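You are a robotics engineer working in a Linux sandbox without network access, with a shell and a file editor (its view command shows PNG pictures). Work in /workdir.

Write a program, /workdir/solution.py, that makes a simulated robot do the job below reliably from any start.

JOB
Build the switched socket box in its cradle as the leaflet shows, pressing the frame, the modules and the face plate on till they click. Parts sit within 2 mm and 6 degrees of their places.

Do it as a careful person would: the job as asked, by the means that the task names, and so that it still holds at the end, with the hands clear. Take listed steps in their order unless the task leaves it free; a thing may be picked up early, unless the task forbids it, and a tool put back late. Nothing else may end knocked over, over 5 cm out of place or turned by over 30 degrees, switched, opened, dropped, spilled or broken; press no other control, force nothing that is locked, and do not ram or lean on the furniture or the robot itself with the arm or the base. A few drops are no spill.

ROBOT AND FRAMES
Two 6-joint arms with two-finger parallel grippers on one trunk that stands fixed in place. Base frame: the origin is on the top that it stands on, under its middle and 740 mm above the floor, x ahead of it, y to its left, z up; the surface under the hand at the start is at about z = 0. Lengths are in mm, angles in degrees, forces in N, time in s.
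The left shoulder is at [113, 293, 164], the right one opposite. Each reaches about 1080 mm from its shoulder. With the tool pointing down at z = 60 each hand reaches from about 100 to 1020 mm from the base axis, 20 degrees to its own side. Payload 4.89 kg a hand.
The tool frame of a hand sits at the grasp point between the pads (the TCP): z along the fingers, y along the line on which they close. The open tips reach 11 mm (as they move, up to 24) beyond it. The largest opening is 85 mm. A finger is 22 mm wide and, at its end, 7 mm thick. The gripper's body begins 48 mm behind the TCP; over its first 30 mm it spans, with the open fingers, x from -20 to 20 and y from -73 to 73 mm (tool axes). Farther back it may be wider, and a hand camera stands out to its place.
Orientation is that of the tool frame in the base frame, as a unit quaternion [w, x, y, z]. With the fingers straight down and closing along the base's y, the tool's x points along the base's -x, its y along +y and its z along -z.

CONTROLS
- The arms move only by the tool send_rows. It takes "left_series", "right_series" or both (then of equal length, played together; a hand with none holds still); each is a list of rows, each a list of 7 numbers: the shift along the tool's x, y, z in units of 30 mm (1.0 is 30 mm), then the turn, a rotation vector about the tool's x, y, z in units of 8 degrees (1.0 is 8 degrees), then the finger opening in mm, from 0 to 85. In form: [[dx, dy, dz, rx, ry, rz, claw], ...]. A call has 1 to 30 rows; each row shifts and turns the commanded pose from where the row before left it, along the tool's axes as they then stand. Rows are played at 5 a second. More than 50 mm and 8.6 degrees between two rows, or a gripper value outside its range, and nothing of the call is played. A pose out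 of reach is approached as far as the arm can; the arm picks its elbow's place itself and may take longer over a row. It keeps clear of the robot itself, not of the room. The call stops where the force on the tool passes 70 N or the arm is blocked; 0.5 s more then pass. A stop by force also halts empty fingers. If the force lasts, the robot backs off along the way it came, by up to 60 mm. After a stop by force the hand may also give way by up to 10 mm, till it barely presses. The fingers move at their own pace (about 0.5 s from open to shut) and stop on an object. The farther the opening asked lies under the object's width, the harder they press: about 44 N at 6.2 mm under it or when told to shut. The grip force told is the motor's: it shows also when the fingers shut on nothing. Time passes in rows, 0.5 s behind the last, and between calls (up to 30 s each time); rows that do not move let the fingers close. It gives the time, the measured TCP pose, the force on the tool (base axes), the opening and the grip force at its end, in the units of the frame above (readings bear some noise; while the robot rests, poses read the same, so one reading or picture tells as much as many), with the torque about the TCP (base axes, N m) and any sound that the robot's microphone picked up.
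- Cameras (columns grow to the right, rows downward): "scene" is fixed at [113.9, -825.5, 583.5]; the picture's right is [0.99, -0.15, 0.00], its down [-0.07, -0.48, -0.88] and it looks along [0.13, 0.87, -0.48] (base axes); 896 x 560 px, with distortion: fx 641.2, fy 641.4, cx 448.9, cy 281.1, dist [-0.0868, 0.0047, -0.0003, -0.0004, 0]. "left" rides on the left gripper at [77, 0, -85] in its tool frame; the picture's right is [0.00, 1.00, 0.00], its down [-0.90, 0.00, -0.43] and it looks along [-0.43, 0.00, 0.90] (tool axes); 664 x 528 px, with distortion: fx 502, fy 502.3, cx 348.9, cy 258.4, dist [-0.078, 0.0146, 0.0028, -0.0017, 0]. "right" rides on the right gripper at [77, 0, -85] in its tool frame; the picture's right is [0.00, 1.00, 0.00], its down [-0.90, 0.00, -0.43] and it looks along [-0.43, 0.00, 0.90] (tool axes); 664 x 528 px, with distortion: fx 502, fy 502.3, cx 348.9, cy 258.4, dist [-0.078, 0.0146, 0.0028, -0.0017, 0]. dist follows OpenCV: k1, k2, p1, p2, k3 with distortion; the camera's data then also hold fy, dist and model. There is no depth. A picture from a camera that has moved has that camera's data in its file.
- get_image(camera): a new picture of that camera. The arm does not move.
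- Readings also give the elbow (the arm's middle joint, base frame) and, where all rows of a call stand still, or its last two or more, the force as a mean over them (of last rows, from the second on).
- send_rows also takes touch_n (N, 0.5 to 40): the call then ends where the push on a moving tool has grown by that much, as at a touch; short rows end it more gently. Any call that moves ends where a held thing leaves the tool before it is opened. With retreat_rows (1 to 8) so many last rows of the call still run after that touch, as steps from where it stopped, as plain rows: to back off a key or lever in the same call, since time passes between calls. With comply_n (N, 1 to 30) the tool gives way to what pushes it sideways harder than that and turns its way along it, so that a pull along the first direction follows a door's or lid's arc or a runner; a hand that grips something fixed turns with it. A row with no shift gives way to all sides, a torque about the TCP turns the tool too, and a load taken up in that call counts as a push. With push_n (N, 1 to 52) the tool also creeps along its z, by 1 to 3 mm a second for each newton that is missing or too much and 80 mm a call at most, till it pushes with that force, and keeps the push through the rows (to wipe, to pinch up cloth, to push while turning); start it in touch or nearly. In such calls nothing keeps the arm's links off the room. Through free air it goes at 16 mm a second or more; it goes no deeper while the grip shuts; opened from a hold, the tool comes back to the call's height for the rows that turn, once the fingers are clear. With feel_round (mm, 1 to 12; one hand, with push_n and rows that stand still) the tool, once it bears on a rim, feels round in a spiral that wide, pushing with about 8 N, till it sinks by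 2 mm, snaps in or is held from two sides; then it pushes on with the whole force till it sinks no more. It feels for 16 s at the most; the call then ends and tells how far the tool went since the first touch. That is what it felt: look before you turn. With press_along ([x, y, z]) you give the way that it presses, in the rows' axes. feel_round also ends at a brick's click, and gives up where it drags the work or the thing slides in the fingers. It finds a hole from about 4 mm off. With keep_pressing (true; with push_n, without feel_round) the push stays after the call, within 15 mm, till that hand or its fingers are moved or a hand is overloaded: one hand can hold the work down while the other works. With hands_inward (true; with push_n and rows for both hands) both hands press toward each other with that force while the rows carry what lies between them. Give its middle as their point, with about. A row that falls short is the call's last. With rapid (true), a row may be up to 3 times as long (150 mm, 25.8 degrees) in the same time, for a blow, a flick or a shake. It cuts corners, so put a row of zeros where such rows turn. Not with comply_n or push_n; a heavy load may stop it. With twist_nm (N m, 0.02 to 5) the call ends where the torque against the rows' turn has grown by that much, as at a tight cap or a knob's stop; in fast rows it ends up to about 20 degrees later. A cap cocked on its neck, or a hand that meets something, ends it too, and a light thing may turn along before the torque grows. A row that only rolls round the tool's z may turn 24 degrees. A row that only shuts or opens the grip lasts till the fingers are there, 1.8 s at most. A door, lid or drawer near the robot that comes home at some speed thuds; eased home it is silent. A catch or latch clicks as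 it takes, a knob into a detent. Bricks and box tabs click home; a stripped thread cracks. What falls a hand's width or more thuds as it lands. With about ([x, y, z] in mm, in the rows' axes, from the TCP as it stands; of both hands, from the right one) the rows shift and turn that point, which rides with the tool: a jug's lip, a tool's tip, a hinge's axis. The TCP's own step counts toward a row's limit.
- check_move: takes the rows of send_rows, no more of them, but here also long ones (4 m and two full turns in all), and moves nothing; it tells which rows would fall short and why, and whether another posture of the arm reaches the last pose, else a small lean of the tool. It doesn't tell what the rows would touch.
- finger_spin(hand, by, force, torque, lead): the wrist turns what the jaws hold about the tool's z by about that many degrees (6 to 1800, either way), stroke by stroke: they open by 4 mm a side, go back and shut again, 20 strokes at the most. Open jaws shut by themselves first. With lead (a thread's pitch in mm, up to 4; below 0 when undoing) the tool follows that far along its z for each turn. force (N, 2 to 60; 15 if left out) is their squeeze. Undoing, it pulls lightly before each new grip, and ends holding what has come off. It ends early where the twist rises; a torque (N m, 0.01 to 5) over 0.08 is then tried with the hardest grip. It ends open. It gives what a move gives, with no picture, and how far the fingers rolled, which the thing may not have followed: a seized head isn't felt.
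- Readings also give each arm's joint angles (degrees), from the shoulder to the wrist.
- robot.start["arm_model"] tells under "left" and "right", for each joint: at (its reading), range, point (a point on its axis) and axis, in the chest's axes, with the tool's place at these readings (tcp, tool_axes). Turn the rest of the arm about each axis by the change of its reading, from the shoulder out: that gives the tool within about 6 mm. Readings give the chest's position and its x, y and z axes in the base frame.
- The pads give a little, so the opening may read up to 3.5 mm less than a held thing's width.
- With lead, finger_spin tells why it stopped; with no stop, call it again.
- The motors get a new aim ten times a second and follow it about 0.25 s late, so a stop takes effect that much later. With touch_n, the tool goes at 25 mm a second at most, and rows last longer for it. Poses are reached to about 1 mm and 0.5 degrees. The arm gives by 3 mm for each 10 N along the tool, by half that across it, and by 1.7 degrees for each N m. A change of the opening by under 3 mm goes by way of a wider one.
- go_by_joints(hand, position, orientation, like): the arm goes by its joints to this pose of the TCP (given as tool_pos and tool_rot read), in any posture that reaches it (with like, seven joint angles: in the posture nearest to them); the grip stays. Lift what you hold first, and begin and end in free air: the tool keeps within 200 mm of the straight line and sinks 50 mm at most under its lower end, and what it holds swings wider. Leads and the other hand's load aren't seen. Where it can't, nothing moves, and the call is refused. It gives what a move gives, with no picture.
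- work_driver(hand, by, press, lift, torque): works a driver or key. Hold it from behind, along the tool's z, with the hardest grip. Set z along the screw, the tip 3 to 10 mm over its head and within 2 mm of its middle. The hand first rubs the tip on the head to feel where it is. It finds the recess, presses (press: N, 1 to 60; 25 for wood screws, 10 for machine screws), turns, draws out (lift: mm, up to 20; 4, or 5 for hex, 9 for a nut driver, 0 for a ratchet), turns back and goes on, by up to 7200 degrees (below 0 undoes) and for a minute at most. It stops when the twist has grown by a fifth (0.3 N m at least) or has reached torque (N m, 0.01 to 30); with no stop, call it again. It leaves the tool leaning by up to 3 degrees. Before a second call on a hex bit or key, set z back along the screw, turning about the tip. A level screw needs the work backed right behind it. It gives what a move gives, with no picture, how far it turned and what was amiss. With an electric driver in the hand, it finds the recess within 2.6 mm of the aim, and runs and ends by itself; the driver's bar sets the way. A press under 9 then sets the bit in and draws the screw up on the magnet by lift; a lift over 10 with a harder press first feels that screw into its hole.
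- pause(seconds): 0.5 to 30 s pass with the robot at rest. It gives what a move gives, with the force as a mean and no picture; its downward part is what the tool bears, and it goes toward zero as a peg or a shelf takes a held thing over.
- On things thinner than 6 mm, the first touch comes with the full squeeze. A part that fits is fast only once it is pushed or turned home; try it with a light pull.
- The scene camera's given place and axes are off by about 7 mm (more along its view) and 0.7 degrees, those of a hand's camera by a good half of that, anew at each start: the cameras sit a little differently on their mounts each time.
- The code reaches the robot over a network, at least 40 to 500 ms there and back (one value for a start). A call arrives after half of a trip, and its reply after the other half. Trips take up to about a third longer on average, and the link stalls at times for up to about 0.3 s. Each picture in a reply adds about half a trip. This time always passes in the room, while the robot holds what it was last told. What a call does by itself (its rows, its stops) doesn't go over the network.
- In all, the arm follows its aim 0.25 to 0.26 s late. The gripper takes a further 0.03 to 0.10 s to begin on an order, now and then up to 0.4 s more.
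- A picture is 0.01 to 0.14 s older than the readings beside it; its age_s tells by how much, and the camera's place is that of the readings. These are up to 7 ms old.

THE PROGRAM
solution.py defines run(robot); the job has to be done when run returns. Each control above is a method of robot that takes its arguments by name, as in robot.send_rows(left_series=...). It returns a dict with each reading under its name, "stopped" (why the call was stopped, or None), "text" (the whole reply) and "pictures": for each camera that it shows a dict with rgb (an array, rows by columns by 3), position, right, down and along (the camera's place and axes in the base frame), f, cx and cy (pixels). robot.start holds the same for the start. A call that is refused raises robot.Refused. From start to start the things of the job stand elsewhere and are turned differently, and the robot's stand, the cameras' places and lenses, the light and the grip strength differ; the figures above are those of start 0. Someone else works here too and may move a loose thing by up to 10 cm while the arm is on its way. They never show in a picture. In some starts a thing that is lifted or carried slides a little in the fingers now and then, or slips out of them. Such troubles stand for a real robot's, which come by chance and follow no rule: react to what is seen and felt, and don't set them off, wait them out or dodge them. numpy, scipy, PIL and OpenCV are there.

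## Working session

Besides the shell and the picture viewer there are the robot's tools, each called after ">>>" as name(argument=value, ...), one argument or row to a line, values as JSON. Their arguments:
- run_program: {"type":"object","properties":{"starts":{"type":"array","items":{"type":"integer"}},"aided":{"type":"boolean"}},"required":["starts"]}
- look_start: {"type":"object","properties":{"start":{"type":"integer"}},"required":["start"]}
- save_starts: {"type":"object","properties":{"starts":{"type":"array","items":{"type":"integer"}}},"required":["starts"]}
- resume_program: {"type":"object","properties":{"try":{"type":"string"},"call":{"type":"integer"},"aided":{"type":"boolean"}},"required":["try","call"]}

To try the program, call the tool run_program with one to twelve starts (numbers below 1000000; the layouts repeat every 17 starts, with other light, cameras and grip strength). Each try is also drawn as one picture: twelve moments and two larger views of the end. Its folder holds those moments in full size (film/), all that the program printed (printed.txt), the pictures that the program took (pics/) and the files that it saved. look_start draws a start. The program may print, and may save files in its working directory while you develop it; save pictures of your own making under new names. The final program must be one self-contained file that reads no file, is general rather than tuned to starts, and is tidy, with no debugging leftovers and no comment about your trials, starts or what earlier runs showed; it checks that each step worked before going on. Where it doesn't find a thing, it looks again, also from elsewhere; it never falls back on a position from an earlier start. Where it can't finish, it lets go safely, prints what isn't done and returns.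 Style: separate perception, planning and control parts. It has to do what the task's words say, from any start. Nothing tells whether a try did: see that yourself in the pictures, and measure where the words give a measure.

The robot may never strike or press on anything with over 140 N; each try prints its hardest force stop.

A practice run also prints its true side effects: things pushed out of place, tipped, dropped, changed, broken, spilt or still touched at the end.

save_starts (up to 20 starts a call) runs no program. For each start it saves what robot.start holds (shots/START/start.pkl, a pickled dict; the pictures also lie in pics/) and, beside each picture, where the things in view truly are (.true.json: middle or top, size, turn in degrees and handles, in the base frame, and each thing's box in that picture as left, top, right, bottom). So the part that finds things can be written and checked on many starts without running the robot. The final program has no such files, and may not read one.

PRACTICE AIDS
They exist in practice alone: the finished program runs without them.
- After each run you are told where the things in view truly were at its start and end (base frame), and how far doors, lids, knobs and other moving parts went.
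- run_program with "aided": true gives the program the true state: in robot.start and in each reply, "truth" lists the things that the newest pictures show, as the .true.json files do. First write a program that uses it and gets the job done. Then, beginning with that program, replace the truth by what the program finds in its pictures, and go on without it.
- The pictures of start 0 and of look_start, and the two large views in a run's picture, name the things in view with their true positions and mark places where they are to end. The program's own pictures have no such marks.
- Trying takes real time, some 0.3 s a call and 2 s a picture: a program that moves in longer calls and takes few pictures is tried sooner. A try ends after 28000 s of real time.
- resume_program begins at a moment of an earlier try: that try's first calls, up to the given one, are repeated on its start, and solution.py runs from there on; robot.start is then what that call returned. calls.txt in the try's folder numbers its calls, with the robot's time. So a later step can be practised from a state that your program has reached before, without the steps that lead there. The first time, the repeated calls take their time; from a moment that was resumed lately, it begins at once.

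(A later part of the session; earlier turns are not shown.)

```bash
cd /workdir/dev; wc -l src/*.py; cat build.py; cat sub.py; cat L; cat rv.py
```

```text
   101 src/00_head.py
   121 src/10_shapes.py
   131 src/15_parts.py
   182 src/20_view.py
   351 src/22_colour.py
   161 src/25_bench.py
   276 src/30_kin.py
   143 src/35_grasp.py
    77 src/40_control.py
   218 src/45_hands.py
   178 src/50_job.py
  1939 total
import glob,sys,os
d=os.path.dirname(os.path.abspath(__file__))
s=''.join(open(f).read() for f in sorted(glob.glob(d+'/src/*.py')))
if 'clean' not in sys.argv: s+=open(d+'/debug.py').read()
for a in sys.argv[1:]:
    if a.endswith('.py'): s+=open(d+'/'+a).read()
open(d+'/../solution.py','w').write(s); compile(s,'solution.py','exec'); print(len(s.splitlines()),'lines')
def sub(f,a,b):
    f='/workdir/dev/src/'+f if not f.startswith('/') else f
    import glob; f=glob.glob(f+'*')[0]
    s=open(f).read(); assert s.count(a)==1,(f,a,s.count(a)); open(f,'w').write(s.replace(a,b))
def between(f,a,b,new):
    import glob; f=glob.glob('/workdir/dev/src/'+f+'*')[0]
    s=open(f).read(); assert s.count(a)==1,(f,a,s.count(a)); i=s.index(a); j=s.index(b,i+len(a)) if b else len(s)
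    open(f,'w').write(s[:i]+new+s[j:])
#!/bin/bash
# L run from to  (call numbers)
awk -v a=${2:-0} -v b=${3:-99999} '$1>=a && $1<=b' /workdir/runs/*$1/log.txt | sed 's/the force on the tool changed by as much as was asked; the *c*//; s/stopped in row/row/; s/ hand):/)/; s/  */ /g; s/terminal block/term/g; s/cord entry/entry/g; s/z\[-*0. -*0. -*1.\] //g; s/TRUE err/T/' | cut -c1-${W:-175}
from lib import *
import lib
def loadrun(run):
    d=glob.glob('/workdir/runs/%s*'%run)[0]
    f=open(d+'/views.pkl','rb'); L=[]
    while 1:
        try: L.append(pickle.load(f))
        except EOFError: break
    ps=sorted([p for p in glob.glob(d+'/pics/*.png') if not os.path.basename(p).startswith('000')], key=lambda p:int(os.path.basename(p).split('_')[0]))
    if len(ps)!=len(L): print('mismatch',len(ps),len(L))
    for x,p in zip(L,ps): x['file']=p
    return {x['n']:x for x in L}
def view(x):
    pic=dict(rgb=cv2.imread(x['file'])[...,::-1],f=x['focal'][0],fy=x['focal'][1],cx=x['centre'][0],cy=x['centre'][1],dist=x['dist'])
    return View(pic,x['tool'],x['mount'],x['opening'])
KIND={k.name:k for k in (TERMINAL,ENTRY,FRAME,SWITCH,OUTLET,PLATE)}
def bench_of(x):
    b=Bench([np.array([60.,420,164]),np.array([60.,-420,164])]); b.shell,b.board,b.leaflet,b.done=x['shell'],x['board'],x['leaflet'],set(x['done'])
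    b.loose=[Sighting(KIND[l[0]],*l[1:]) for l in x['loose']]
    return b
if __name__=='__main__':
    R=loadrun(sys.argv[1]); ims=[]
    for n in sys.argv[2:]:
        im=cv2.imread(R[int(n)]['file'])[...,::-1].copy(); cv2.putText(im,n,(5,20),0,.7,(255,255,0),2); ims.append(im)
    sheet(ims,W=664*min(len(ims),3 if len(ims)>4 else 2))
```

```bash
cd /workdir/dev; cat src/00_head.py src/10_shapes.py src/15_parts.py
```

```text
"""Builds the switched socket box in its cradle, step by step as the leaflet shows.

Parts of the program: frames and shapes, perception, planning, control, the job.
Lengths are in mm and angles in degrees; a pose is a 4 x 4 matrix in the robot's base frame.
"""
import itertools
from dataclasses import dataclass, replace
from functools import cached_property, lru_cache

import cv2
import numpy as np
from scipy.spatial import ConvexHull
from scipy.spatial.distance import cdist
from scipy.spatial.transform import Rotation

# ======================================================================================
# Frames
# ======================================================================================

UP = np.array([0.0, 0.0, 1.0])


def pose(rotation=None, position=(0.0, 0.0, 0.0)):
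    matrix = np.eye(4)
    if rotation is not None:
        matrix[:3, :3] = rotation
    matrix[:3, 3] = position
    return matrix


def shift(x=0.0, y=0.0, z=0.0):
    return pose(None, (x, y, z))


def turn(axis, degrees):
    """A turn about "x", "y" or "z"."""
    cos, sin = np.cos(np.radians(degrees)), np.sin(np.radians(degrees))
    i, j = {"x": (1, 2), "y": (2, 0), "z": (0, 1)}[axis]
    matrix = np.eye(4)
    matrix[i, i], matrix[i, j], matrix[j, i], matrix[j, j] = cos, -sin, sin, cos
    return matrix


def twist(vector):
    """The pose of a shift (first three numbers) and a rotation vector in degrees (last three)."""
    return pose(cv2.Rodrigues(np.radians(np.asarray(vector[3:6], float)))[0], vector[:3])


def untwist(matrix):
    spin = (matrix[(2, 0, 1), (1, 2, 0)] - matrix[(1, 2, 0), (2, 0, 1)]) / 2
    sine, cosine = np.linalg.norm(spin), (np.trace(matrix[:3, :3]) - 1.0) / 2
    if cosine < -0.9:
        return np.concatenate([matrix[:3, 3], Rotation.from_matrix(matrix[:3, :3]).as_rotvec(degrees=True)])
    return np.concatenate([matrix[:3, 3], spin * np.degrees(np.arctan2(sine, cosine)) / max(sine, 1e-12)])


def inverse(matrix):
    return pose(matrix[:3, :3].T, -matrix[:3, :3].T @ matrix[:3, 3])


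def apply(matrix, points):
    return np.asarray(points, float) @ matrix[:3, :3].T + matrix[:3, 3]


def unit(vectors):
    return vectors / np.maximum(np.linalg.norm(vectors, axis=-1, keepdims=True), 1e-9)


def gap(first, second):
    """Distance and angle between two poses."""
    vector = untwist(inverse(first) @ second)
    return np.linalg.norm(vector[:3]), np.linalg.norm(vector[3:])


def blend(first, second, share):
    return first @ twist(untwist(inverse(first) @ second) * share)


def wrap(degrees):
    return (degrees + 180.0) % 360.0 - 180.0


def heading(vector):
    return np.degrees(np.arctan2(vector[1], vector[0]))


def angle_between(first, second):
    return np.degrees(np.arccos(np.clip(unit(first) @ unit(second), -1.0, 1.0)))


def swing(start, end):
    """The smallest rotation that takes one direction to another."""
    axis = unit(np.cross(start, end))
    return twist(np.r_[0.0, 0.0, 0.0, axis * angle_between(start, end)])


def turned_in_place(matrix, rotation):
    return pose(rotation[:3, :3] @ matrix[:3, :3], matrix[:3, 3])


TOOL_DOWN = turn("y", 180.0)


# ======================================================================================
# Shapes
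# ======================================================================================

MAT, WOOD, BROWN, WHITE, GREY, DARK, RED, GREEN, BRASS, UNKNOWN = range(10)


def box(xs, ys, zs):
    """The corners of a box; a single number stands for minus to plus that number."""
    return np.array(list(itertools.product(*[(-span, span) if np.isscalar(span) else span for span in (xs, ys, zs)])), float)


def bevelled(x, y, zs, bevel):
    """The corners of a box whose top edges are cut off."""
    return np.vstack([box(x, y, (zs[0], zs[1] - bevel)), box(x - bevel, y - bevel, (zs[1] - bevel, zs[1]))])


def slab(outline, ys):
    """An outline in x and z, drawn out along y."""
    return np.array([(x, y, z) for x, z in outline for y in ys], float)


def circle(x, y, radius):
    angles = np.radians(np.arange(22.5, 360.0, 45.0))
    return np.c_[x + 1.05 * radius * np.cos(angles), y + 1.05 * radius * np.sin(angles)]


def disc(x, y, radius, zs):
    return np.array([(*point, z) for point in circle(x, y, radius) for z in zs])


def mirrored(solids, axis):
    """The solids together with their mirror images across x = 0 (axis 0) or y = 0 (axis 1)."""
    return solids + [(points * np.where(np.arange(3) == axis, -1.0, 1.0), material) for points, material in solids]


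class Shape:
    """A rigid thing made of convex solids, each given by its corners and its material."""

    def __init__(self, solids, spacing=2.0):
        self.solids, self.spacing = solids, spacing
        self.corners = np.vstack([points for points, _ in solids])
        self.low, self.high = self.corners.min(axis=0), self.corners.max(axis=0)
        self.middle, self.half = (self.low + self.high) / 2, (self.high - self.low) / 2
        self.hulls = [ConvexHull(points) for points, _ in solids]
        planes = [hull.equations[np.unique(hull.equations.round(4) + 0.0, axis=0, return_index=True)[1]] for hull in self.hulls]
        self.planes = np.vstack(planes)
        self.plane_solid = np.repeat(np.arange(len(solids)), [len(faces) for faces in planes])
        self.first_plane = np.searchsorted(self.plane_solid, np.arange(len(solids)))
        self.materials = np.array([material for _, material in solids])

    def cast(self, origins, rays):
        """Where rays first meet the shape: distance (infinite for a miss), material and face normal."""
        slopes = rays @ self.planes[:, :3].T + 1e-9
        distances = -(origins @ self.planes[:, :3].T + self.planes[:, 3]) / slopes
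        entries = np.where(slopes < 0.0, distances, -np.inf)
        enter = np.maximum.reduceat(entries, self.first_plane, axis=1)
        leave = np.minimum.reduceat(np.where(slopes > 0.0, distances, np.inf), self.first_plane, axis=1)
        enter[(enter > leave) | (enter < 0.0)] = np.inf
        solid = enter.argmin(axis=1)
        face = np.where(self.plane_solid == solid[:, None], entries, -np.inf).argmax(axis=1)
        return enter.min(axis=1), self.materials[solid], self.planes[face, :3]

    @cached_property
    def edges(self):
        """Points along the solids' edges, with the direction of each."""
        points, directions = [], []
        for hull in self.hulls:
            for face, corner in itertools.product(range(len(hull.simplices)), range(3)):
                other = hull.neighbors[face, corner]
                start, end = hull.points[np.delete(hull.simplices[face], corner)]
                length = np.linalg.norm(end - start)
                if other > face and length > 1.2 and hull.equations[face, :3] @ hull.equations[other, :3] < 0.99:
                    count = max(int(length / self.spacing), 1)
                    points.append(start + (np.arange(count)[:, None] + 0.5) / count * (end - start))
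                    directions.append(np.tile((end - start) / length, (count, 1)))
        return np.vstack(points), np.vstack(directions)

    @cached_property
    def skin(self):
        """Points spread over the outside, with the area that each stands for as a vector along its normal, and materials."""
        counts = np.ceil(2 * self.half / self.spacing).astype(int)
        steps = 2 * self.half / counts
        points, areas, materials = [], [], []
        for axis, sign in itertools.product(range(3), (-1.0, 1.0)):
            outward = sign * np.eye(3)[axis]
            spans = [[self.middle[i] + sign * (self.half[i] + 1.0)] if i == axis else
                     self.low[i] + (np.arange(counts[i]) + 0.5) * steps[i] for i in range(3)]
            origins = np.array(list(itertools.product(*spans)))
            distances, found, _ = self.cast(origins, np.tile(-outward, (len(origins), 1)))
            hit = np.isfinite(distances)
            points.append(origins[hit] - distances[hit, None] * outward)
            areas.append(np.tile(outward * steps.prod() / steps[axis], (hit.sum(), 1)))
            materials.append(found[hit])
        order = np.random.default_rng(0).permutation(sum(map(len, points)))
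        return np.vstack(points)[order], np.vstack(areas)[order], np.concatenate(materials)[order]

    def sample(self, count):
        """At most so many points of the skin, which together stand for all of it."""
        points, areas, materials = self.skin
        return points[:count], areas[:count] * max(len(points) / count, 1.0), materials[:count]


def cast(scene, origin, rays):
    """Where rays first meet a scene, a list of (shape, pose): distance, material, normal and place in the list."""
    distances, materials = np.full(len(rays), np.inf), np.full(len(rays), MAT)
    normals, owners = np.tile(UP, (len(rays), 1)), np.full(len(rays), -1)
    for owner, (shape, placed) in enumerate(scene):
        start, local = apply(inverse(placed), origin), rays @ placed[:3, :3] + 1e-9
        lows, highs = (shape.low - start) / local, (shape.high - start) / local
        enter, leave = np.minimum(lows, highs).max(axis=1), np.maximum(lows, highs).min(axis=1)
        near = np.flatnonzero((enter <= leave) & (leave > 0.0) & (enter < distances))
        if len(near):
            distance, material, normal = shape.cast(start, local[near])
            first = distance < distances[near]
            hit = near[first]
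            distances[hit], materials[hit], owners[hit] = distance[first], material[first], owner
            normals[hit] = normal[first] @ placed[:3, :3].T
    return distances, materials, normals, owners


# ======================================================================================
# The kit. Each thing's frame lies in the middle of its underside, with z up.
# ======================================================================================

def shell_shape():
    """The back shell; its notched wall is at -y."""
    front = (-30.0, -27.6)
    half = [box((57.6, 60.0), 30.0, (0.0, 30.0)),
            slab([(36.0, 0.0), (60.0, 0.0), (60.0, 30.0), (37.5, 30.0), (36.0, 28.5)], front),
            box((20.0, 36.0), front, (0.0, 12.0)),
            box((46.6, 57.6), 12.0, (0.0, 30.0)),
            np.vstack([disc(51.0, 0.0, 2.7, (30.0, 33.0)), disc(51.0, 0.0, 1.0, (36.5,))]),
            box((18.2, 18.9), (-7.0, 11.0), (0.0, 5.3))]
    whole = [box(60.0, 30.0, (0.0, 2.5)), box(60.0, (27.6, 30.0), (0.0, 30.0)),
             slab([(-20.0, 0.0), (20.0, 0.0), (20.0, 28.5), (18.5, 30.0), (-18.5, 30.0), (-20.0, 28.5)], front),
             box(18.9, (-7.0, -6.3), (0.0, 5.3)), box(18.9, (10.3, 11.0), (0.0, 5.3))]
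    return Shape(mirrored([(points, WHITE) for points in half], 0) + [(points, WHITE) for points in whole], 2.5)


def board_shape():
    """The work board with the cradle, the empty nests and the frame's stand, in the shell's frame."""
    cradle = [(box((40.0, 70.5), (30.8, 40.5), (0.0, 8.5)), BROWN), (box((60.8, 70.5), (15.0, 40.5), (0.0, 8.5)), BROWN)]
    nests = [box((x - 14.5, x + 14.5), (-40.0, 6.0), (0.0, 5.0)) for x in (111.0, 158.0, 205.0, 252.0)]
    nests += [box((x - 16.5, x + 16.5), (-33.5, -14.5), (0.0, 5.0)) for x in (-186.0, -243.0)]
    stand = box((-241.0, -139.0), (49.0, 91.0), (0.0, 10.0))
    return Shape([(box(280.0, (-60.0, 150.0), (-BOARD_THICKNESS, 0.0)), WOOD)] + mirrored(mirrored(cradle, 0), 1)
                 + [(points, BROWN) for points in nests + [stand]], 8.0)


def terminal_shape():
    screws = [(disc(x, y, 2.15, (13.0, 15.05)), BRASS) for x in (-3.05, 3.05) for y in (-10.0, 0.0, 10.0)]
    holes = [(slab(circle(y, 6.5, 2.0), (-6.95, 6.95))[:, (1, 0, 2)], BROWN) for y in (-10.0, 0.0, 10.0)]
    return Shape([(bevelled(6.85, 16.85, (0.2, 15.0), 1.2), GREEN)] + screws + holes, 1.5)


def entry_shape():
    flange = slab([(-8.8, 0.0), (8.8, 0.0), (10.95, 2.1), (10.95, 17.8), (-10.95, 17.8), (-10.95, 2.1)], (1.85, 4.2))
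    return Shape(mirrored([(flange, DARK)], 1) + [(box(7.6, 1.85, (0.0, 17.8)), DARK)], 1.2)


def frame_shape():
    def rail(inner, outer, length):
        return np.vstack([box((inner, outer), length, (0.0, 5.6)), box((inner + 1.2, outer), length, (5.6, 6.8))])

    ends = mirrored([(rail(42.5, 56.55, 26.5), GREY)], 0)
    sides = mirrored([(rail(17.4, 26.5, 56.55)[:, (1, 0, 2)], GREY)], 1)
    bars = [(np.vstack([box((x - 1.5, x + 1.5), 20.0, (0.0, 5.6)), box((x - 0.4, x + 0.4), 20.0, (6.7, 6.8))]), GREY)
            for x in (-22.0, 0.0, 22.0)]
    return Shape(ends + sides + bars, 2.5)


def module_shape(face):
    return Shape([(bevelled(10.6, 19.95, (17.9, 27.1), 1.2), WHITE), (box(8.5, 17.2, (0.2, 17.9)), DARK)] + face, 1.5)


def plate_shape():
    def rim(inner, outer, length):
        return [np.vstack([box((inner, outer), length, (13.0, 14.1)), box((inner, outer - 0.9), length - 0.9, (14.1, 15.0))]),
                box((outer - 2.55, outer), length, (0.0, 14.1))]

    ends = [(points, WHITE) for points in rim(44.5, 59.95, 30.0)]
    sides = [(points[:, (1, 0, 2)], WHITE) for points in rim(20.65, 30.0, 59.95)]
    return Shape(mirrored(ends, 0) + mirrored(sides, 1), 2.5)


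@dataclass(eq=False)
class Kind:
    """A kind of part. It looks the same after a half turn about z and is fitted with the fingers closing along its y."""
    name: str
    shape: Shape
    grip_zone: np.ndarray = None    # the box on whose sides the pads bear
    grip_depth: float = 0.0         # how far the finger tips go below the top of that box
    lead_in: float = 0.0            # the height over its seat at which the part meets the box
    entered: float = 0.0            # below this height over its seat it has found its way in
    press_opening: float = 0.0      # the opening at which the finger tips can press on it
    snaps: bool = False
    upright_bonus: float = 0.03

    @cached_property
    def rests(self):
        """The poses in which the part lies still on a level surface, with its middle over the origin."""
        hull, poses = ConvexHull(self.shape.corners), []
        for plane in hull.equations:
            corners = self.shape.corners[np.abs(self.shape.corners @ plane[:3] + plane[3]) < 0.2]
            lying = swing(plane[:3], -UP) if plane[2] < 0.999 else turn("x", 180.0)
            lying = shift(*-apply(lying, self.shape.middle)[:2], -plane[3]) @ lying
            steady = ConvexHull(apply(lying, corners)[:, :2]).equations[:, 2].max() < -2.5
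            if steady and not any(np.allclose(np.abs(other[2, :3]), np.abs(lying[2, :3]), atol=0.2)
                                  and abs(other[2, 2] - lying[2, 2]) < 0.5 for other in poses):
                poses.append(lying)
        return sorted(poses, key=lambda lying: -lying[2, 2])


BOARD_THICKNESS = 9.0
BOARD = board_shape()
LEAFLET = Shape([(slab([(-2.0, 0.0), (193.0, 0.0), (186.0, 268.0), (-2.0, 3.0)], (-213.0, 213.0)), UNKNOWN)])
ROCKER = [(bevelled(7.9, 15.5, (26.0, 29.9), 1.2), RED)]
SLOTS = mirrored([(box(4.0, (5.3, 7.6), (26.0, 27.15)), DARK), (disc(0.0, 9.35, 2.8, (26.0, 27.15)), DARK)], 1)
MODULE_CAP = box(10.6, 20.0, (18.0, 27.0))

SHELL = Kind("back shell", shell_shape())
TERMINAL = Kind("terminal block", terminal_shape(), box(7.0, 17.0, (0.0, 15.0)), 8.5, 3.0, 1.9)
ENTRY = Kind("cord entry", entry_shape(), box(11.0, 4.4, (0.0, 18.0)), 9.0, 18.0, 4.0, upright_bonus=0.08)
FRAME = Kind("frame", frame_shape(), box(56.5, 26.5, (0.0, 7.0)), 5.0, 6.5, 2.2, 39.0, True, upright_bonus=0.2)
SWITCH = Kind("switch", module_shape(ROCKER), MODULE_CAP, 6.8, 18.0, 13.5, 34.0, True)
OUTLET = Kind("outlet", module_shape(SLOTS), MODULE_CAP, 6.8, 18.0, 13.5, 28.0, True)
PLATE = Kind("face plate", plate_shape(), box(60.0, 30.0, (0.0, 15.0)), 10.0, 8.0, 2.2, 44.0, True)
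MODULES = (SWITCH, OUTLET)

# The leaflet's steps in their order: each part with its seat in the shell's frame.
LEAFLET_STEPS = [(TERMINAL, shift(0.0, 2.0, 2.5) @ turn("z", 90.0)),
                 (ENTRY, shift(-28.0, -28.8, 12.0)), (ENTRY, shift(28.0, -28.8, 12.0)),
                 (FRAME, shift(0.0, 0.0, 30.0)),
                 (SWITCH, shift(-11.0, 0.0, 19.0)), (SWITCH, shift(11.0, 0.0, 19.0)),
                 (OUTLET, shift(-33.0, 0.0, 19.0)), (OUTLET, shift(33.0, 0.0, 19.0)),
                 (PLATE, shift(0.0, 0.0, 30.0))]


def on_board(placed):
    """The pose made level and set on the board's top."""
    return shift(*placed[:2, 3], BOARD_THICKNESS) @ turn("z", heading(placed[:3, 0]))


@lru_cache(maxsize=None)
def box_shape(steps):
    """The shell with the parts of these steps in it."""
    parts = [(apply(seat, points), material) for kind, seat in (LEAFLET_STEPS[step] for step in steps)
             for points, material in kind.shape.solids]
    return Shape(SHELL.shape.solids + parts, 3.0)
```

```bash
cd /workdir/dev; cat src/20_view.py src/25_bench.py
```

```text
# ======================================================================================
# Perception: pictures and edges
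# ======================================================================================

LOOKS = np.array([[75, 108, 88], [150, 122, 80], [110, 76, 48], [205, 205, 205], [125, 130, 140],
                  [40, 40, 42], [185, 48, 42], [45, 112, 55], [205, 160, 70], [60, 60, 60]], float)


def stated_pose(picture):
    left, _, right = np.linalg.svd(np.array([picture["right"], picture["down"], picture["along"]]).T)
    return pose(left @ right, picture["position"])


@lru_cache(maxsize=None)
def finger_shape(opening):
    """What hides the scene from a hand's own camera, in the tool frame."""
    tip, inner = tip_depth(opening), opening / 2
    pad = box(11.3, (inner - 0.2, inner + 7.0), (tip - 39.0, tip + 0.3))
    bracket = box(12.0, (inner + 2.0, inner + 15.0), (tip - 45.0, tip - 4.0))
    links = np.vstack([box(20.0, (inner - 3.0, inner + 26.0), (tip - 60.0, tip - 33.0)), box(20.0, (10.0, 50.0 + 0.35 * opening), (-70.0, -45.0))])
    return Shape(mirrored([(pad, UNKNOWN), (bracket, UNKNOWN), (links, UNKNOWN)], 1))


class View:
    """A picture from a hand's camera, with the place from which it was taken."""

    def __init__(self, picture, tool, mount, opening):
        self.rgb = cv2.GaussianBlur(picture["rgb"][..., :3].astype(np.float32), (0, 0), 0.7)
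        self.size = np.array(self.rgb.shape[1::-1])
        self.focal = np.array([picture["f"], picture.get("fy", picture["f"])])
        self.centre = np.array([picture["cx"], picture["cy"]])
        self.distortion = np.array(picture.get("dist", np.zeros(5)), float)
        self.tool, self.pose = tool, tool @ mount
        self.fingers = (finger_shape(round(opening)), tool)
        self.fits = None

    @property
    def origin(self):
        return self.pose[:3, 3]

    def pixels(self, local):
        """The pixels of points given in the camera's frame."""
        depth = np.maximum(local[..., 2], 1.0)
        x, y = np.clip(local[..., 0] / depth, -1.5, 1.5), np.clip(local[..., 1] / depth, -1.5, 1.5)
        k1, k2, p1, p2, k3 = self.distortion
        square = x * x + y * y
        gain = 1.0 + square * (k1 + square * (k2 + square * k3))
        bent = [x * gain + 2 * p1 * x * y + p2 * (square + 2 * x * x), y * gain + p1 * (square + 2 * y * y) + 2 * p2 * x * y]
        return np.stack(bent, axis=-1) * self.focal + self.centre

    def project(self, points):
        return self.pixels(apply(inverse(self.pose), points))

    def rays(self, pixels):
        matrix = np.array([[self.focal[0], 0.0, self.centre[0]], [0.0, self.focal[1], self.centre[1]], [0.0, 0.0, 1.0]])
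        flat = cv2.undistortPoints(np.asarray(pixels, float).reshape(-1, 1, 2), matrix, self.distortion).reshape(-1, 2)
        return unit(np.c_[flat, np.ones(len(flat))]) @ self.pose[:3, :3].T

    def on_level(self, pixels, height):
        """Where the rays of pixels come down to a height."""
        rays = self.rays(pixels)
        return self.origin + rays * (height - self.origin[2]) / np.minimum(rays[:, 2:], -0.05)

    def inside(self, pixels, border=3.0):
        return np.all((pixels > border) & (pixels < self.size - 1 - border), axis=-1)

    def colours(self, pixels):
        pixels = pixels.astype(np.float32)
        return cv2.remap(self.rgb, pixels[..., 0], pixels[..., 1], cv2.INTER_LINEAR, borderMode=cv2.BORDER_REPLICATE)


class Contour:
    """The edges of a shape that should show in a view, and where they are found in it."""

    def __init__(self, view, shape, placed, scene):
        self.view = view
        points, directions = shape.edges
        world = apply(placed, points)
        pixels = view.project(world)
        tangents = unit(view.project(apply(placed, points + 0.1 * directions)) - pixels)
        normals = tangents[:, ::-1] * (-1.0, 1.0)
        shown = np.flatnonzero(view.inside(pixels))
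        expected = np.zeros((len(shown), 3))
        if len(shown):
            ranges = np.linalg.norm(world[shown] - view.origin, axis=1)
            everything = [(shape, placed), view.fingers, *scene]
            sides = [cast(everything, view.origin, view.rays(pixels[shown] + side * normals[shown])) for side in (-1.2, 1.2)]
            distances, materials, faces, owners = (np.array(column) for column in zip(*sides))
            offsets = np.minimum(distances, 5000.0) - ranges
            own = ((owners == 0) & (np.abs(offsets) < 2.5)).any(axis=0) & (offsets > -2.5).all(axis=0)
            shades = (0.75 + 0.25 * faces[..., 2]) * np.where((offsets > 3.0) & (owners == 0), 0.8, 1.0)
            looks = LOOKS[materials] * shades[..., None]
            expected = looks[1] - looks[0]
            distinct = np.linalg.norm(expected, axis=1) > 0.12 * np.linalg.norm(looks, axis=2).max(axis=0)
            kept = own & distinct & (materials != UNKNOWN).all(axis=0)
            shown, expected = shown[kept], expected[kept]
        self.points, self.normals, self.expected = points[shown], normals[shown], unit(expected)
        self.found, self.weights = pixels[shown], np.zeros(len(shown))

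    def search(self, placed, reach):
        """Looks across each edge, so many pixels far, for the best change of colour."""
        if not len(self.points):
            return
        pixels = self.view.project(apply(placed, self.points))
        steps = np.arange(-reach - 1.5, reach + 1.6, 0.5)
        lines = pixels[:, None] + self.normals[:, None] * steps[:, None]
        along = self.normals[:, None, ::-1] * (-1.0, 1.0)
        profiles = sum(self.view.colours(lines + side * along) for side in (-1.5, 0.0, 1.5)) / 3
        changes, steps = profiles[:, 2:] - profiles[:, :-2], steps[1:-1]
        strength = np.linalg.norm(changes, axis=2)
        agreement = 0.6 + 0.4 * (unit(changes) * self.expected[:, None]).sum(axis=2)
        peaks = np.zeros_like(strength)
        peaks[:, 1:-1] = (strength[:, 1:-1] >= strength[:, :-2]) & (strength[:, 1:-1] > strength[:, 2:])
        merits = peaks * np.sqrt(strength) * agreement * np.exp(-0.5 * (steps / reach) ** 2)
        rows, best = np.arange(len(pixels)), np.clip(merits.argmax(axis=1), 1, len(steps) - 2)
        before, peak, after = (strength[rows, best + i] for i in (-1, 0, 1))
        offsets = steps[best] + 0.25 * np.clip((before - after) / np.minimum(before - 2 * peak + after, -1e-6), -1.0, 1.0)
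        brightness = profiles[rows, best + 1].mean(axis=1)
        self.found = pixels + self.normals * offsets[:, None]
        self.weights = peaks[rows, best] * agreement[rows, best] * np.clip((peak - 1.0) / (3.0 + 0.07 * brightness), 0.0, 1.0)

    def misses(self, to_camera):
        """How many pixels each edge lies off what was found, with the shape at a pose in the camera's frame."""
        return ((self.view.pixels(apply(to_camera, self.points)) - self.found) * self.normals).sum(axis=1)


def solve(misses, weights, start, priors, tolerance, rounds=3):
    """Robust least squares: the values for which the weighted misses (pixels) and the priors (sigmas) are smallest."""
    values = np.array(start, float)
    for _ in range(rounds):
        errors, pulls = misses(values), priors(values)
        nudged = values + 0.01 * np.eye(len(values))
        slopes = np.array([misses(other) - errors for other in nudged]).T / 0.01
        prior_slopes = np.array([priors(other) - pulls for other in nudged]).T / 0.01
        step = np.zeros(len(values))
        for _ in range(4):
            trust = weights / (1.0 + ((errors + slopes @ step) / tolerance) ** 2) ** 2 / (2.0 * tolerance) ** 2
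            information = slopes.T @ (slopes * trust[:, None]) + prior_slopes.T @ prior_slopes
            step = -np.linalg.solve(information, slopes.T @ (trust * errors) + prior_slopes.T @ pulls)
        values += step
    return values


def fit_edges(views, shape, placed, scene, prior, sigmas, reaches=(6.0, 4.0, 2.5, 1.5), frame=None):
    """The pose at which a shape's edges match the views. The prior's sigmas hold along the axes of the given frame."""
    pivot = pose(None if frame is None else frame[:3, :3], apply(prior, shape.middle))
    local = inverse(pivot) @ prior
    values = untwist(inverse(pivot) @ placed @ inverse(local))
    for reach in reaches:
        contours = [Contour(view, shape, placed, scene) for view in views]
        for contour in contours:
            contour.search(placed, reach)
        cameras = [inverse(view.pose) @ pivot for view in views]

        def misses(vector):
            moved = twist(vector) @ local
            return np.concatenate([contour.misses(camera @ moved) for contour, camera in zip(contours, cameras)])

        weights = np.concatenate([contour.weights for contour in contours])
        values = solve(misses, weights, values, lambda vector: vector / sigmas, reach / 2.0, 2)
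        placed = pivot @ twist(values) @ local
    return placed, float((weights * (np.abs(misses(values)) < 1.0)).sum() / max(len(weights), 20))


def calibrate(views, shape, poses, scene, mount):
    """The camera's true pose in the tool frame and the pose of a shape on the board, from its pose as each view shows it."""
    placed, values = on_board(poses[0]), np.zeros(12)
    sigmas = np.array([5.0, 5.0, 5.0, 0.25, 0.25, 0.2, 20.0, 20.0, 0.05, 0.03, 0.03, 10.0])
    for tolerance in (30.0, 8.0, 2.0, 1.0, 0.7):
        contours = [Contour(view, shape, seen, scene) for view, seen in zip(views, poses)]
        for contour, seen in zip(contours, poses):
            contour.search(seen, 2.0)

        def misses(vector):
            camera, moved = mount @ twist(vector[:6]), placed @ twist(vector[6:])
            return np.concatenate([contour.misses(inverse(contour.view.tool @ camera) @ moved) for contour in contours])

        weights = np.concatenate([contour.weights for contour in contours])
        values = solve(misses, weights, values, lambda vector: vector / sigmas, tolerance)
    return mount @ twist(values[:6]), placed @ twist(values[6:]), float((weights * (np.abs(misses(values)) < 1.0)).mean())


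# ======================================================================================
# Perception: what is known about the bench
# ======================================================================================

AS_SEEN = np.array([2.0, 2.0, 0.7, 0.7, 0.7, 3.0])
AS_TAKEN = np.array([1.2, 1.2, 0.5, 0.4, 0.5, 0.7])
STILL_IN_FINGERS = np.array([0.15, 0.15, 0.1, 0.1, 0.2, 0.1])
SLID_IN_FINGERS = np.array([3.0, 0.7, 3.0, 0.7, 6.0, 0.7])
SLIDES = [(0.0, 0.0, 0.0), (0.0, 3.0, 0.0), (0.0, 6.0, 0.0), (3.0, 0.0, 0.0), (-3.0, 0.0, 0.0), (0.0, 1.5, 8.0), (0.0, 1.5, -8.0)]
SHELL_PLAY = np.array([1.5, 1.5, 0.2, 0.05, 0.05, 0.7])
NEAR_SEAT = np.array([1.5, 1.5, 2.0, 3.0, 3.0, 3.0])
OVER_SEAT = np.array([2.0, 2.0, 3.5, 7.0, 7.0, 4.0])
CLEAR_EDGES = 0.45
SEATED, ENTERED, ASTRAY = range(3)
TRUNK = [((0.0, 0.0, 0.0), (0.0, 0.0, 50.0), 50.0),
         ((22.0, 0.0, 68.0), (-80.0, 0.0, 68.0), 35.0),
         ((0.0, 0.0, 50.0), (-200.0, 0.0, 1000.0), 30.0)]


@dataclass
class Hold:
    """A part in the fingers: its pose in the tool frame and its width between the pads."""
    kind: Kind
    pose: np.ndarray
    width: float
    seen: bool = False


def same_place(first, second):
    """Whether the middle of one of two parts lies within the other."""
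    return any(np.all(np.abs(apply(inverse(one.pose), other.middle) - one.kind.shape.middle) < one.kind.shape.half + 5.0)
               for one, other in ((first, second), (second, first)))


class Bench:
    """Where the fixed things stand, which steps are done, where the loose parts lie, where some were lost and where none is."""

    def __init__(self, feet):
        self.shell = self.board = self.leaflet = None
        self.done, self.loose, self.hints, self.dismissed = set(), [], [], []
        columns = TRUNK + [((*foot[:2], 0.0), (*foot[:2], 170.0), 85.0) for foot in feet]
        self.robot = Shape([(np.vstack([disc(x, y, radius, (z, z + radius)) for x, y, z in ends]), UNKNOWN)
                            for *ends, radius in columns])

    @property
    def box(self):
        return box_shape(tuple(sorted(self.done)))

    def kinds_left(self):
        return list(dict.fromkeys(kind for step, (kind, _) in enumerate(LEAFLET_STEPS) if step not in self.done))

    def seat(self, step):
        return self.shell @ LEAFLET_STEPS[step][1]

    def surroundings(self):
        things = [(BOARD, self.board), (self.robot, np.eye(4)), (LEAFLET, self.leaflet)]
        return [(shape, placed) for shape, placed in things if placed is not None]

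    def scene(self):
        """Everything but the loose parts, as shapes with their poses."""
        return self.surroundings() + ([] if self.shell is None else [(self.box, self.shell)])

    def full_scene(self, but=None):
        return self.scene() + [(part.kind.shape, part.pose) for part in self.loose if part is not but]

    def on_table(self, spot):
        before_leaflet = self.leaflet is None or apply(inverse(self.leaflet), spot)[0] < 170.0
        return spot[0] > -70.0 and abs(spot[1]) < 650.0 and before_leaflet

    def forget(self, part):
        self.loose = [other for other in self.loose if not same_place(other, part)]

    def note(self, part):
        """Enters a loose part, in the place of whatever was thought to lie there."""
        part.failures = max(other.failures for other in self.loose + [part] if same_place(other, part))
        self.forget(part)
        self.loose.append(part)

    def on_box(self, part):
        return bool(np.all(np.abs(apply(inverse(self.shell), part.middle)[:2]) < SHELL.shape.half[:2] + 8.0))

    def likeliest(self, kind):
        """The most promising loose part of a kind; failing that, a module that lies so that its kind is hard to tell."""
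        shown = [part for part in self.loose if part.share > 0.4]
        parts = ([part for part in shown if part.kind is kind]
                 or [part for part in shown if kind in MODULES and part.kind in MODULES and part.tilt > 45.0])
        return max(parts, key=lambda part: part.clarity + 0.2 * (part.tilt < 45.0) + self.on_box(part) - part.failures, default=None)

    def plausible(self, part):
        """Whether a sighting is worth keeping. An unclear one is not where a close look has shown no part."""
        doubtful = part.edges < CLEAR_EDGES and any(np.linalg.norm(part.middle - spot) < 35.0 for spot in self.dismissed)
        return part.middle[2] < 80.0 and not doubtful

    def take_in(self, view):
        """Brings the list of loose parts up to date with a view."""
        evidence = Evidence(view, self.scene())
        for part in self.loose:
            if view.inside(view.project(part.middle)):
                colours, share = agreement(evidence, part.kind.shape, part.pose)
                if share > 0.5 and colours < -0.1:
                    self.forget(part)
        for part in find_parts(view, self.scene(), self.kinds_left(), self.on_table):
            if self.plausible(part) and all(part.clarity > other.clarity for other in self.loose if same_place(other, part)):
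                self.note(part)

    def examine(self, views, part):
        """Replaces a sighting by what close views show at its place."""
        for view in views:
            self.take_in(view)
        self.forget(part)
        seen = scrutinise([Evidence(view, self.full_scene()) for view in views], part.middle, self.kinds_left())
        if seen is not None and seen.edges > CLEAR_EDGES and seen.colours > 0.1:
            self.note(replace(seen, inspected=True, failures=part.failures))
            return
        self.dismissed.append(part.middle)
        if part.edges > CLEAR_EDGES:
            self.hints.append(part.middle)

    def track_part(self, view, part):
        """Corrects a loose part's pose by a view; tells whether it still lies there."""
        seen = measure([Evidence(view, self.full_scene(part))], part.kind, part.pose, AS_SEEN)
        if seen.colours > 0.1 and seen.edges > 0.4:
            part.pose = seen.pose
        return part.pose is seen.pose

    def track_shell(self, view, others=()):
        """Follows the shell within its play in the cradle."""
        placed, edges = fit_edges([view], self.box, self.shell, [*self.surroundings(), *others], on_board(self.shell), SHELL_PLAY)
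        if edges > 0.4:
            self.shell = placed

    def track_hold(self, view, hold):
        """Follows how a part sits in the fingers: as it was taken or last seen, unless it has clearly slid."""
        shape, scene, expected = hold.kind.shape, self.scene(), view.tool @ hold.pose
        sigmas, reaches = (STILL_IN_FINGERS, (2.0, 1.5)) if hold.seen else (AS_TAKEN, (6.0, 4.0, 2.5, 1.5))
        placed, edges = fit_edges([view], shape, expected, scene, expected, sigmas, reaches, view.tool)
        pads = view.tool @ shift(z=tip_depth(hold.width) - 4.0)
        starts = [pads @ shift(x, 0.0, z) @ turn("y", pitch) @ inverse(pads) @ expected for x, z, pitch in SLIDES]
        slid, quality = max((fit_edges([view], shape, start, scene, expected, SLID_IN_FINGERS, (7.0, 3.0, 1.5), view.tool)
                             for start in starts), key=lambda fit: fit[1])
        if quality > edges + 0.12:
            placed, edges = slid, quality
        if edges > 0.3:
            hold.pose, hold.seen = inverse(view.tool) @ placed, True

    def state_of(self, views, step):
        """Whether the views show a step's part in its seat, on its way into it, or not there."""
        kind, seat = LEAFLET_STEPS[step][0], self.seat(step)
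        scene = self.surroundings() + [(box_shape(tuple(sorted(self.done - {step}))), self.shell)]
        evidences = [Evidence(view, scene) for view in views]
        seen = measure(evidences, kind, seat, NEAR_SEAT)
        for share in (0.25, 0.6, 0.9):
            higher = measure(evidences, kind, shift(z=share * kind.lead_in) @ seat, OVER_SEAT)
            seen = higher if higher.merit > seen.merit + 0.05 else seen
        offset = untwist(inverse(seat @ shift(*kind.shape.middle)) @ seen.pose @ shift(*kind.shape.middle))
        sideways, tilt = np.hypot(*offset[:2]), np.hypot(*offset[3:5])
        if seen.colours < -0.1 or seen.edges < 0.3 or sideways > 3.0 or tilt > 15.0 or abs(offset[5]) > 7.0:
            return ASTRAY
        return SEATED if np.linalg.norm(offset[:3]) < 1.9 and offset[2] < 1.2 and tilt < 4.5 else ENTERED
```

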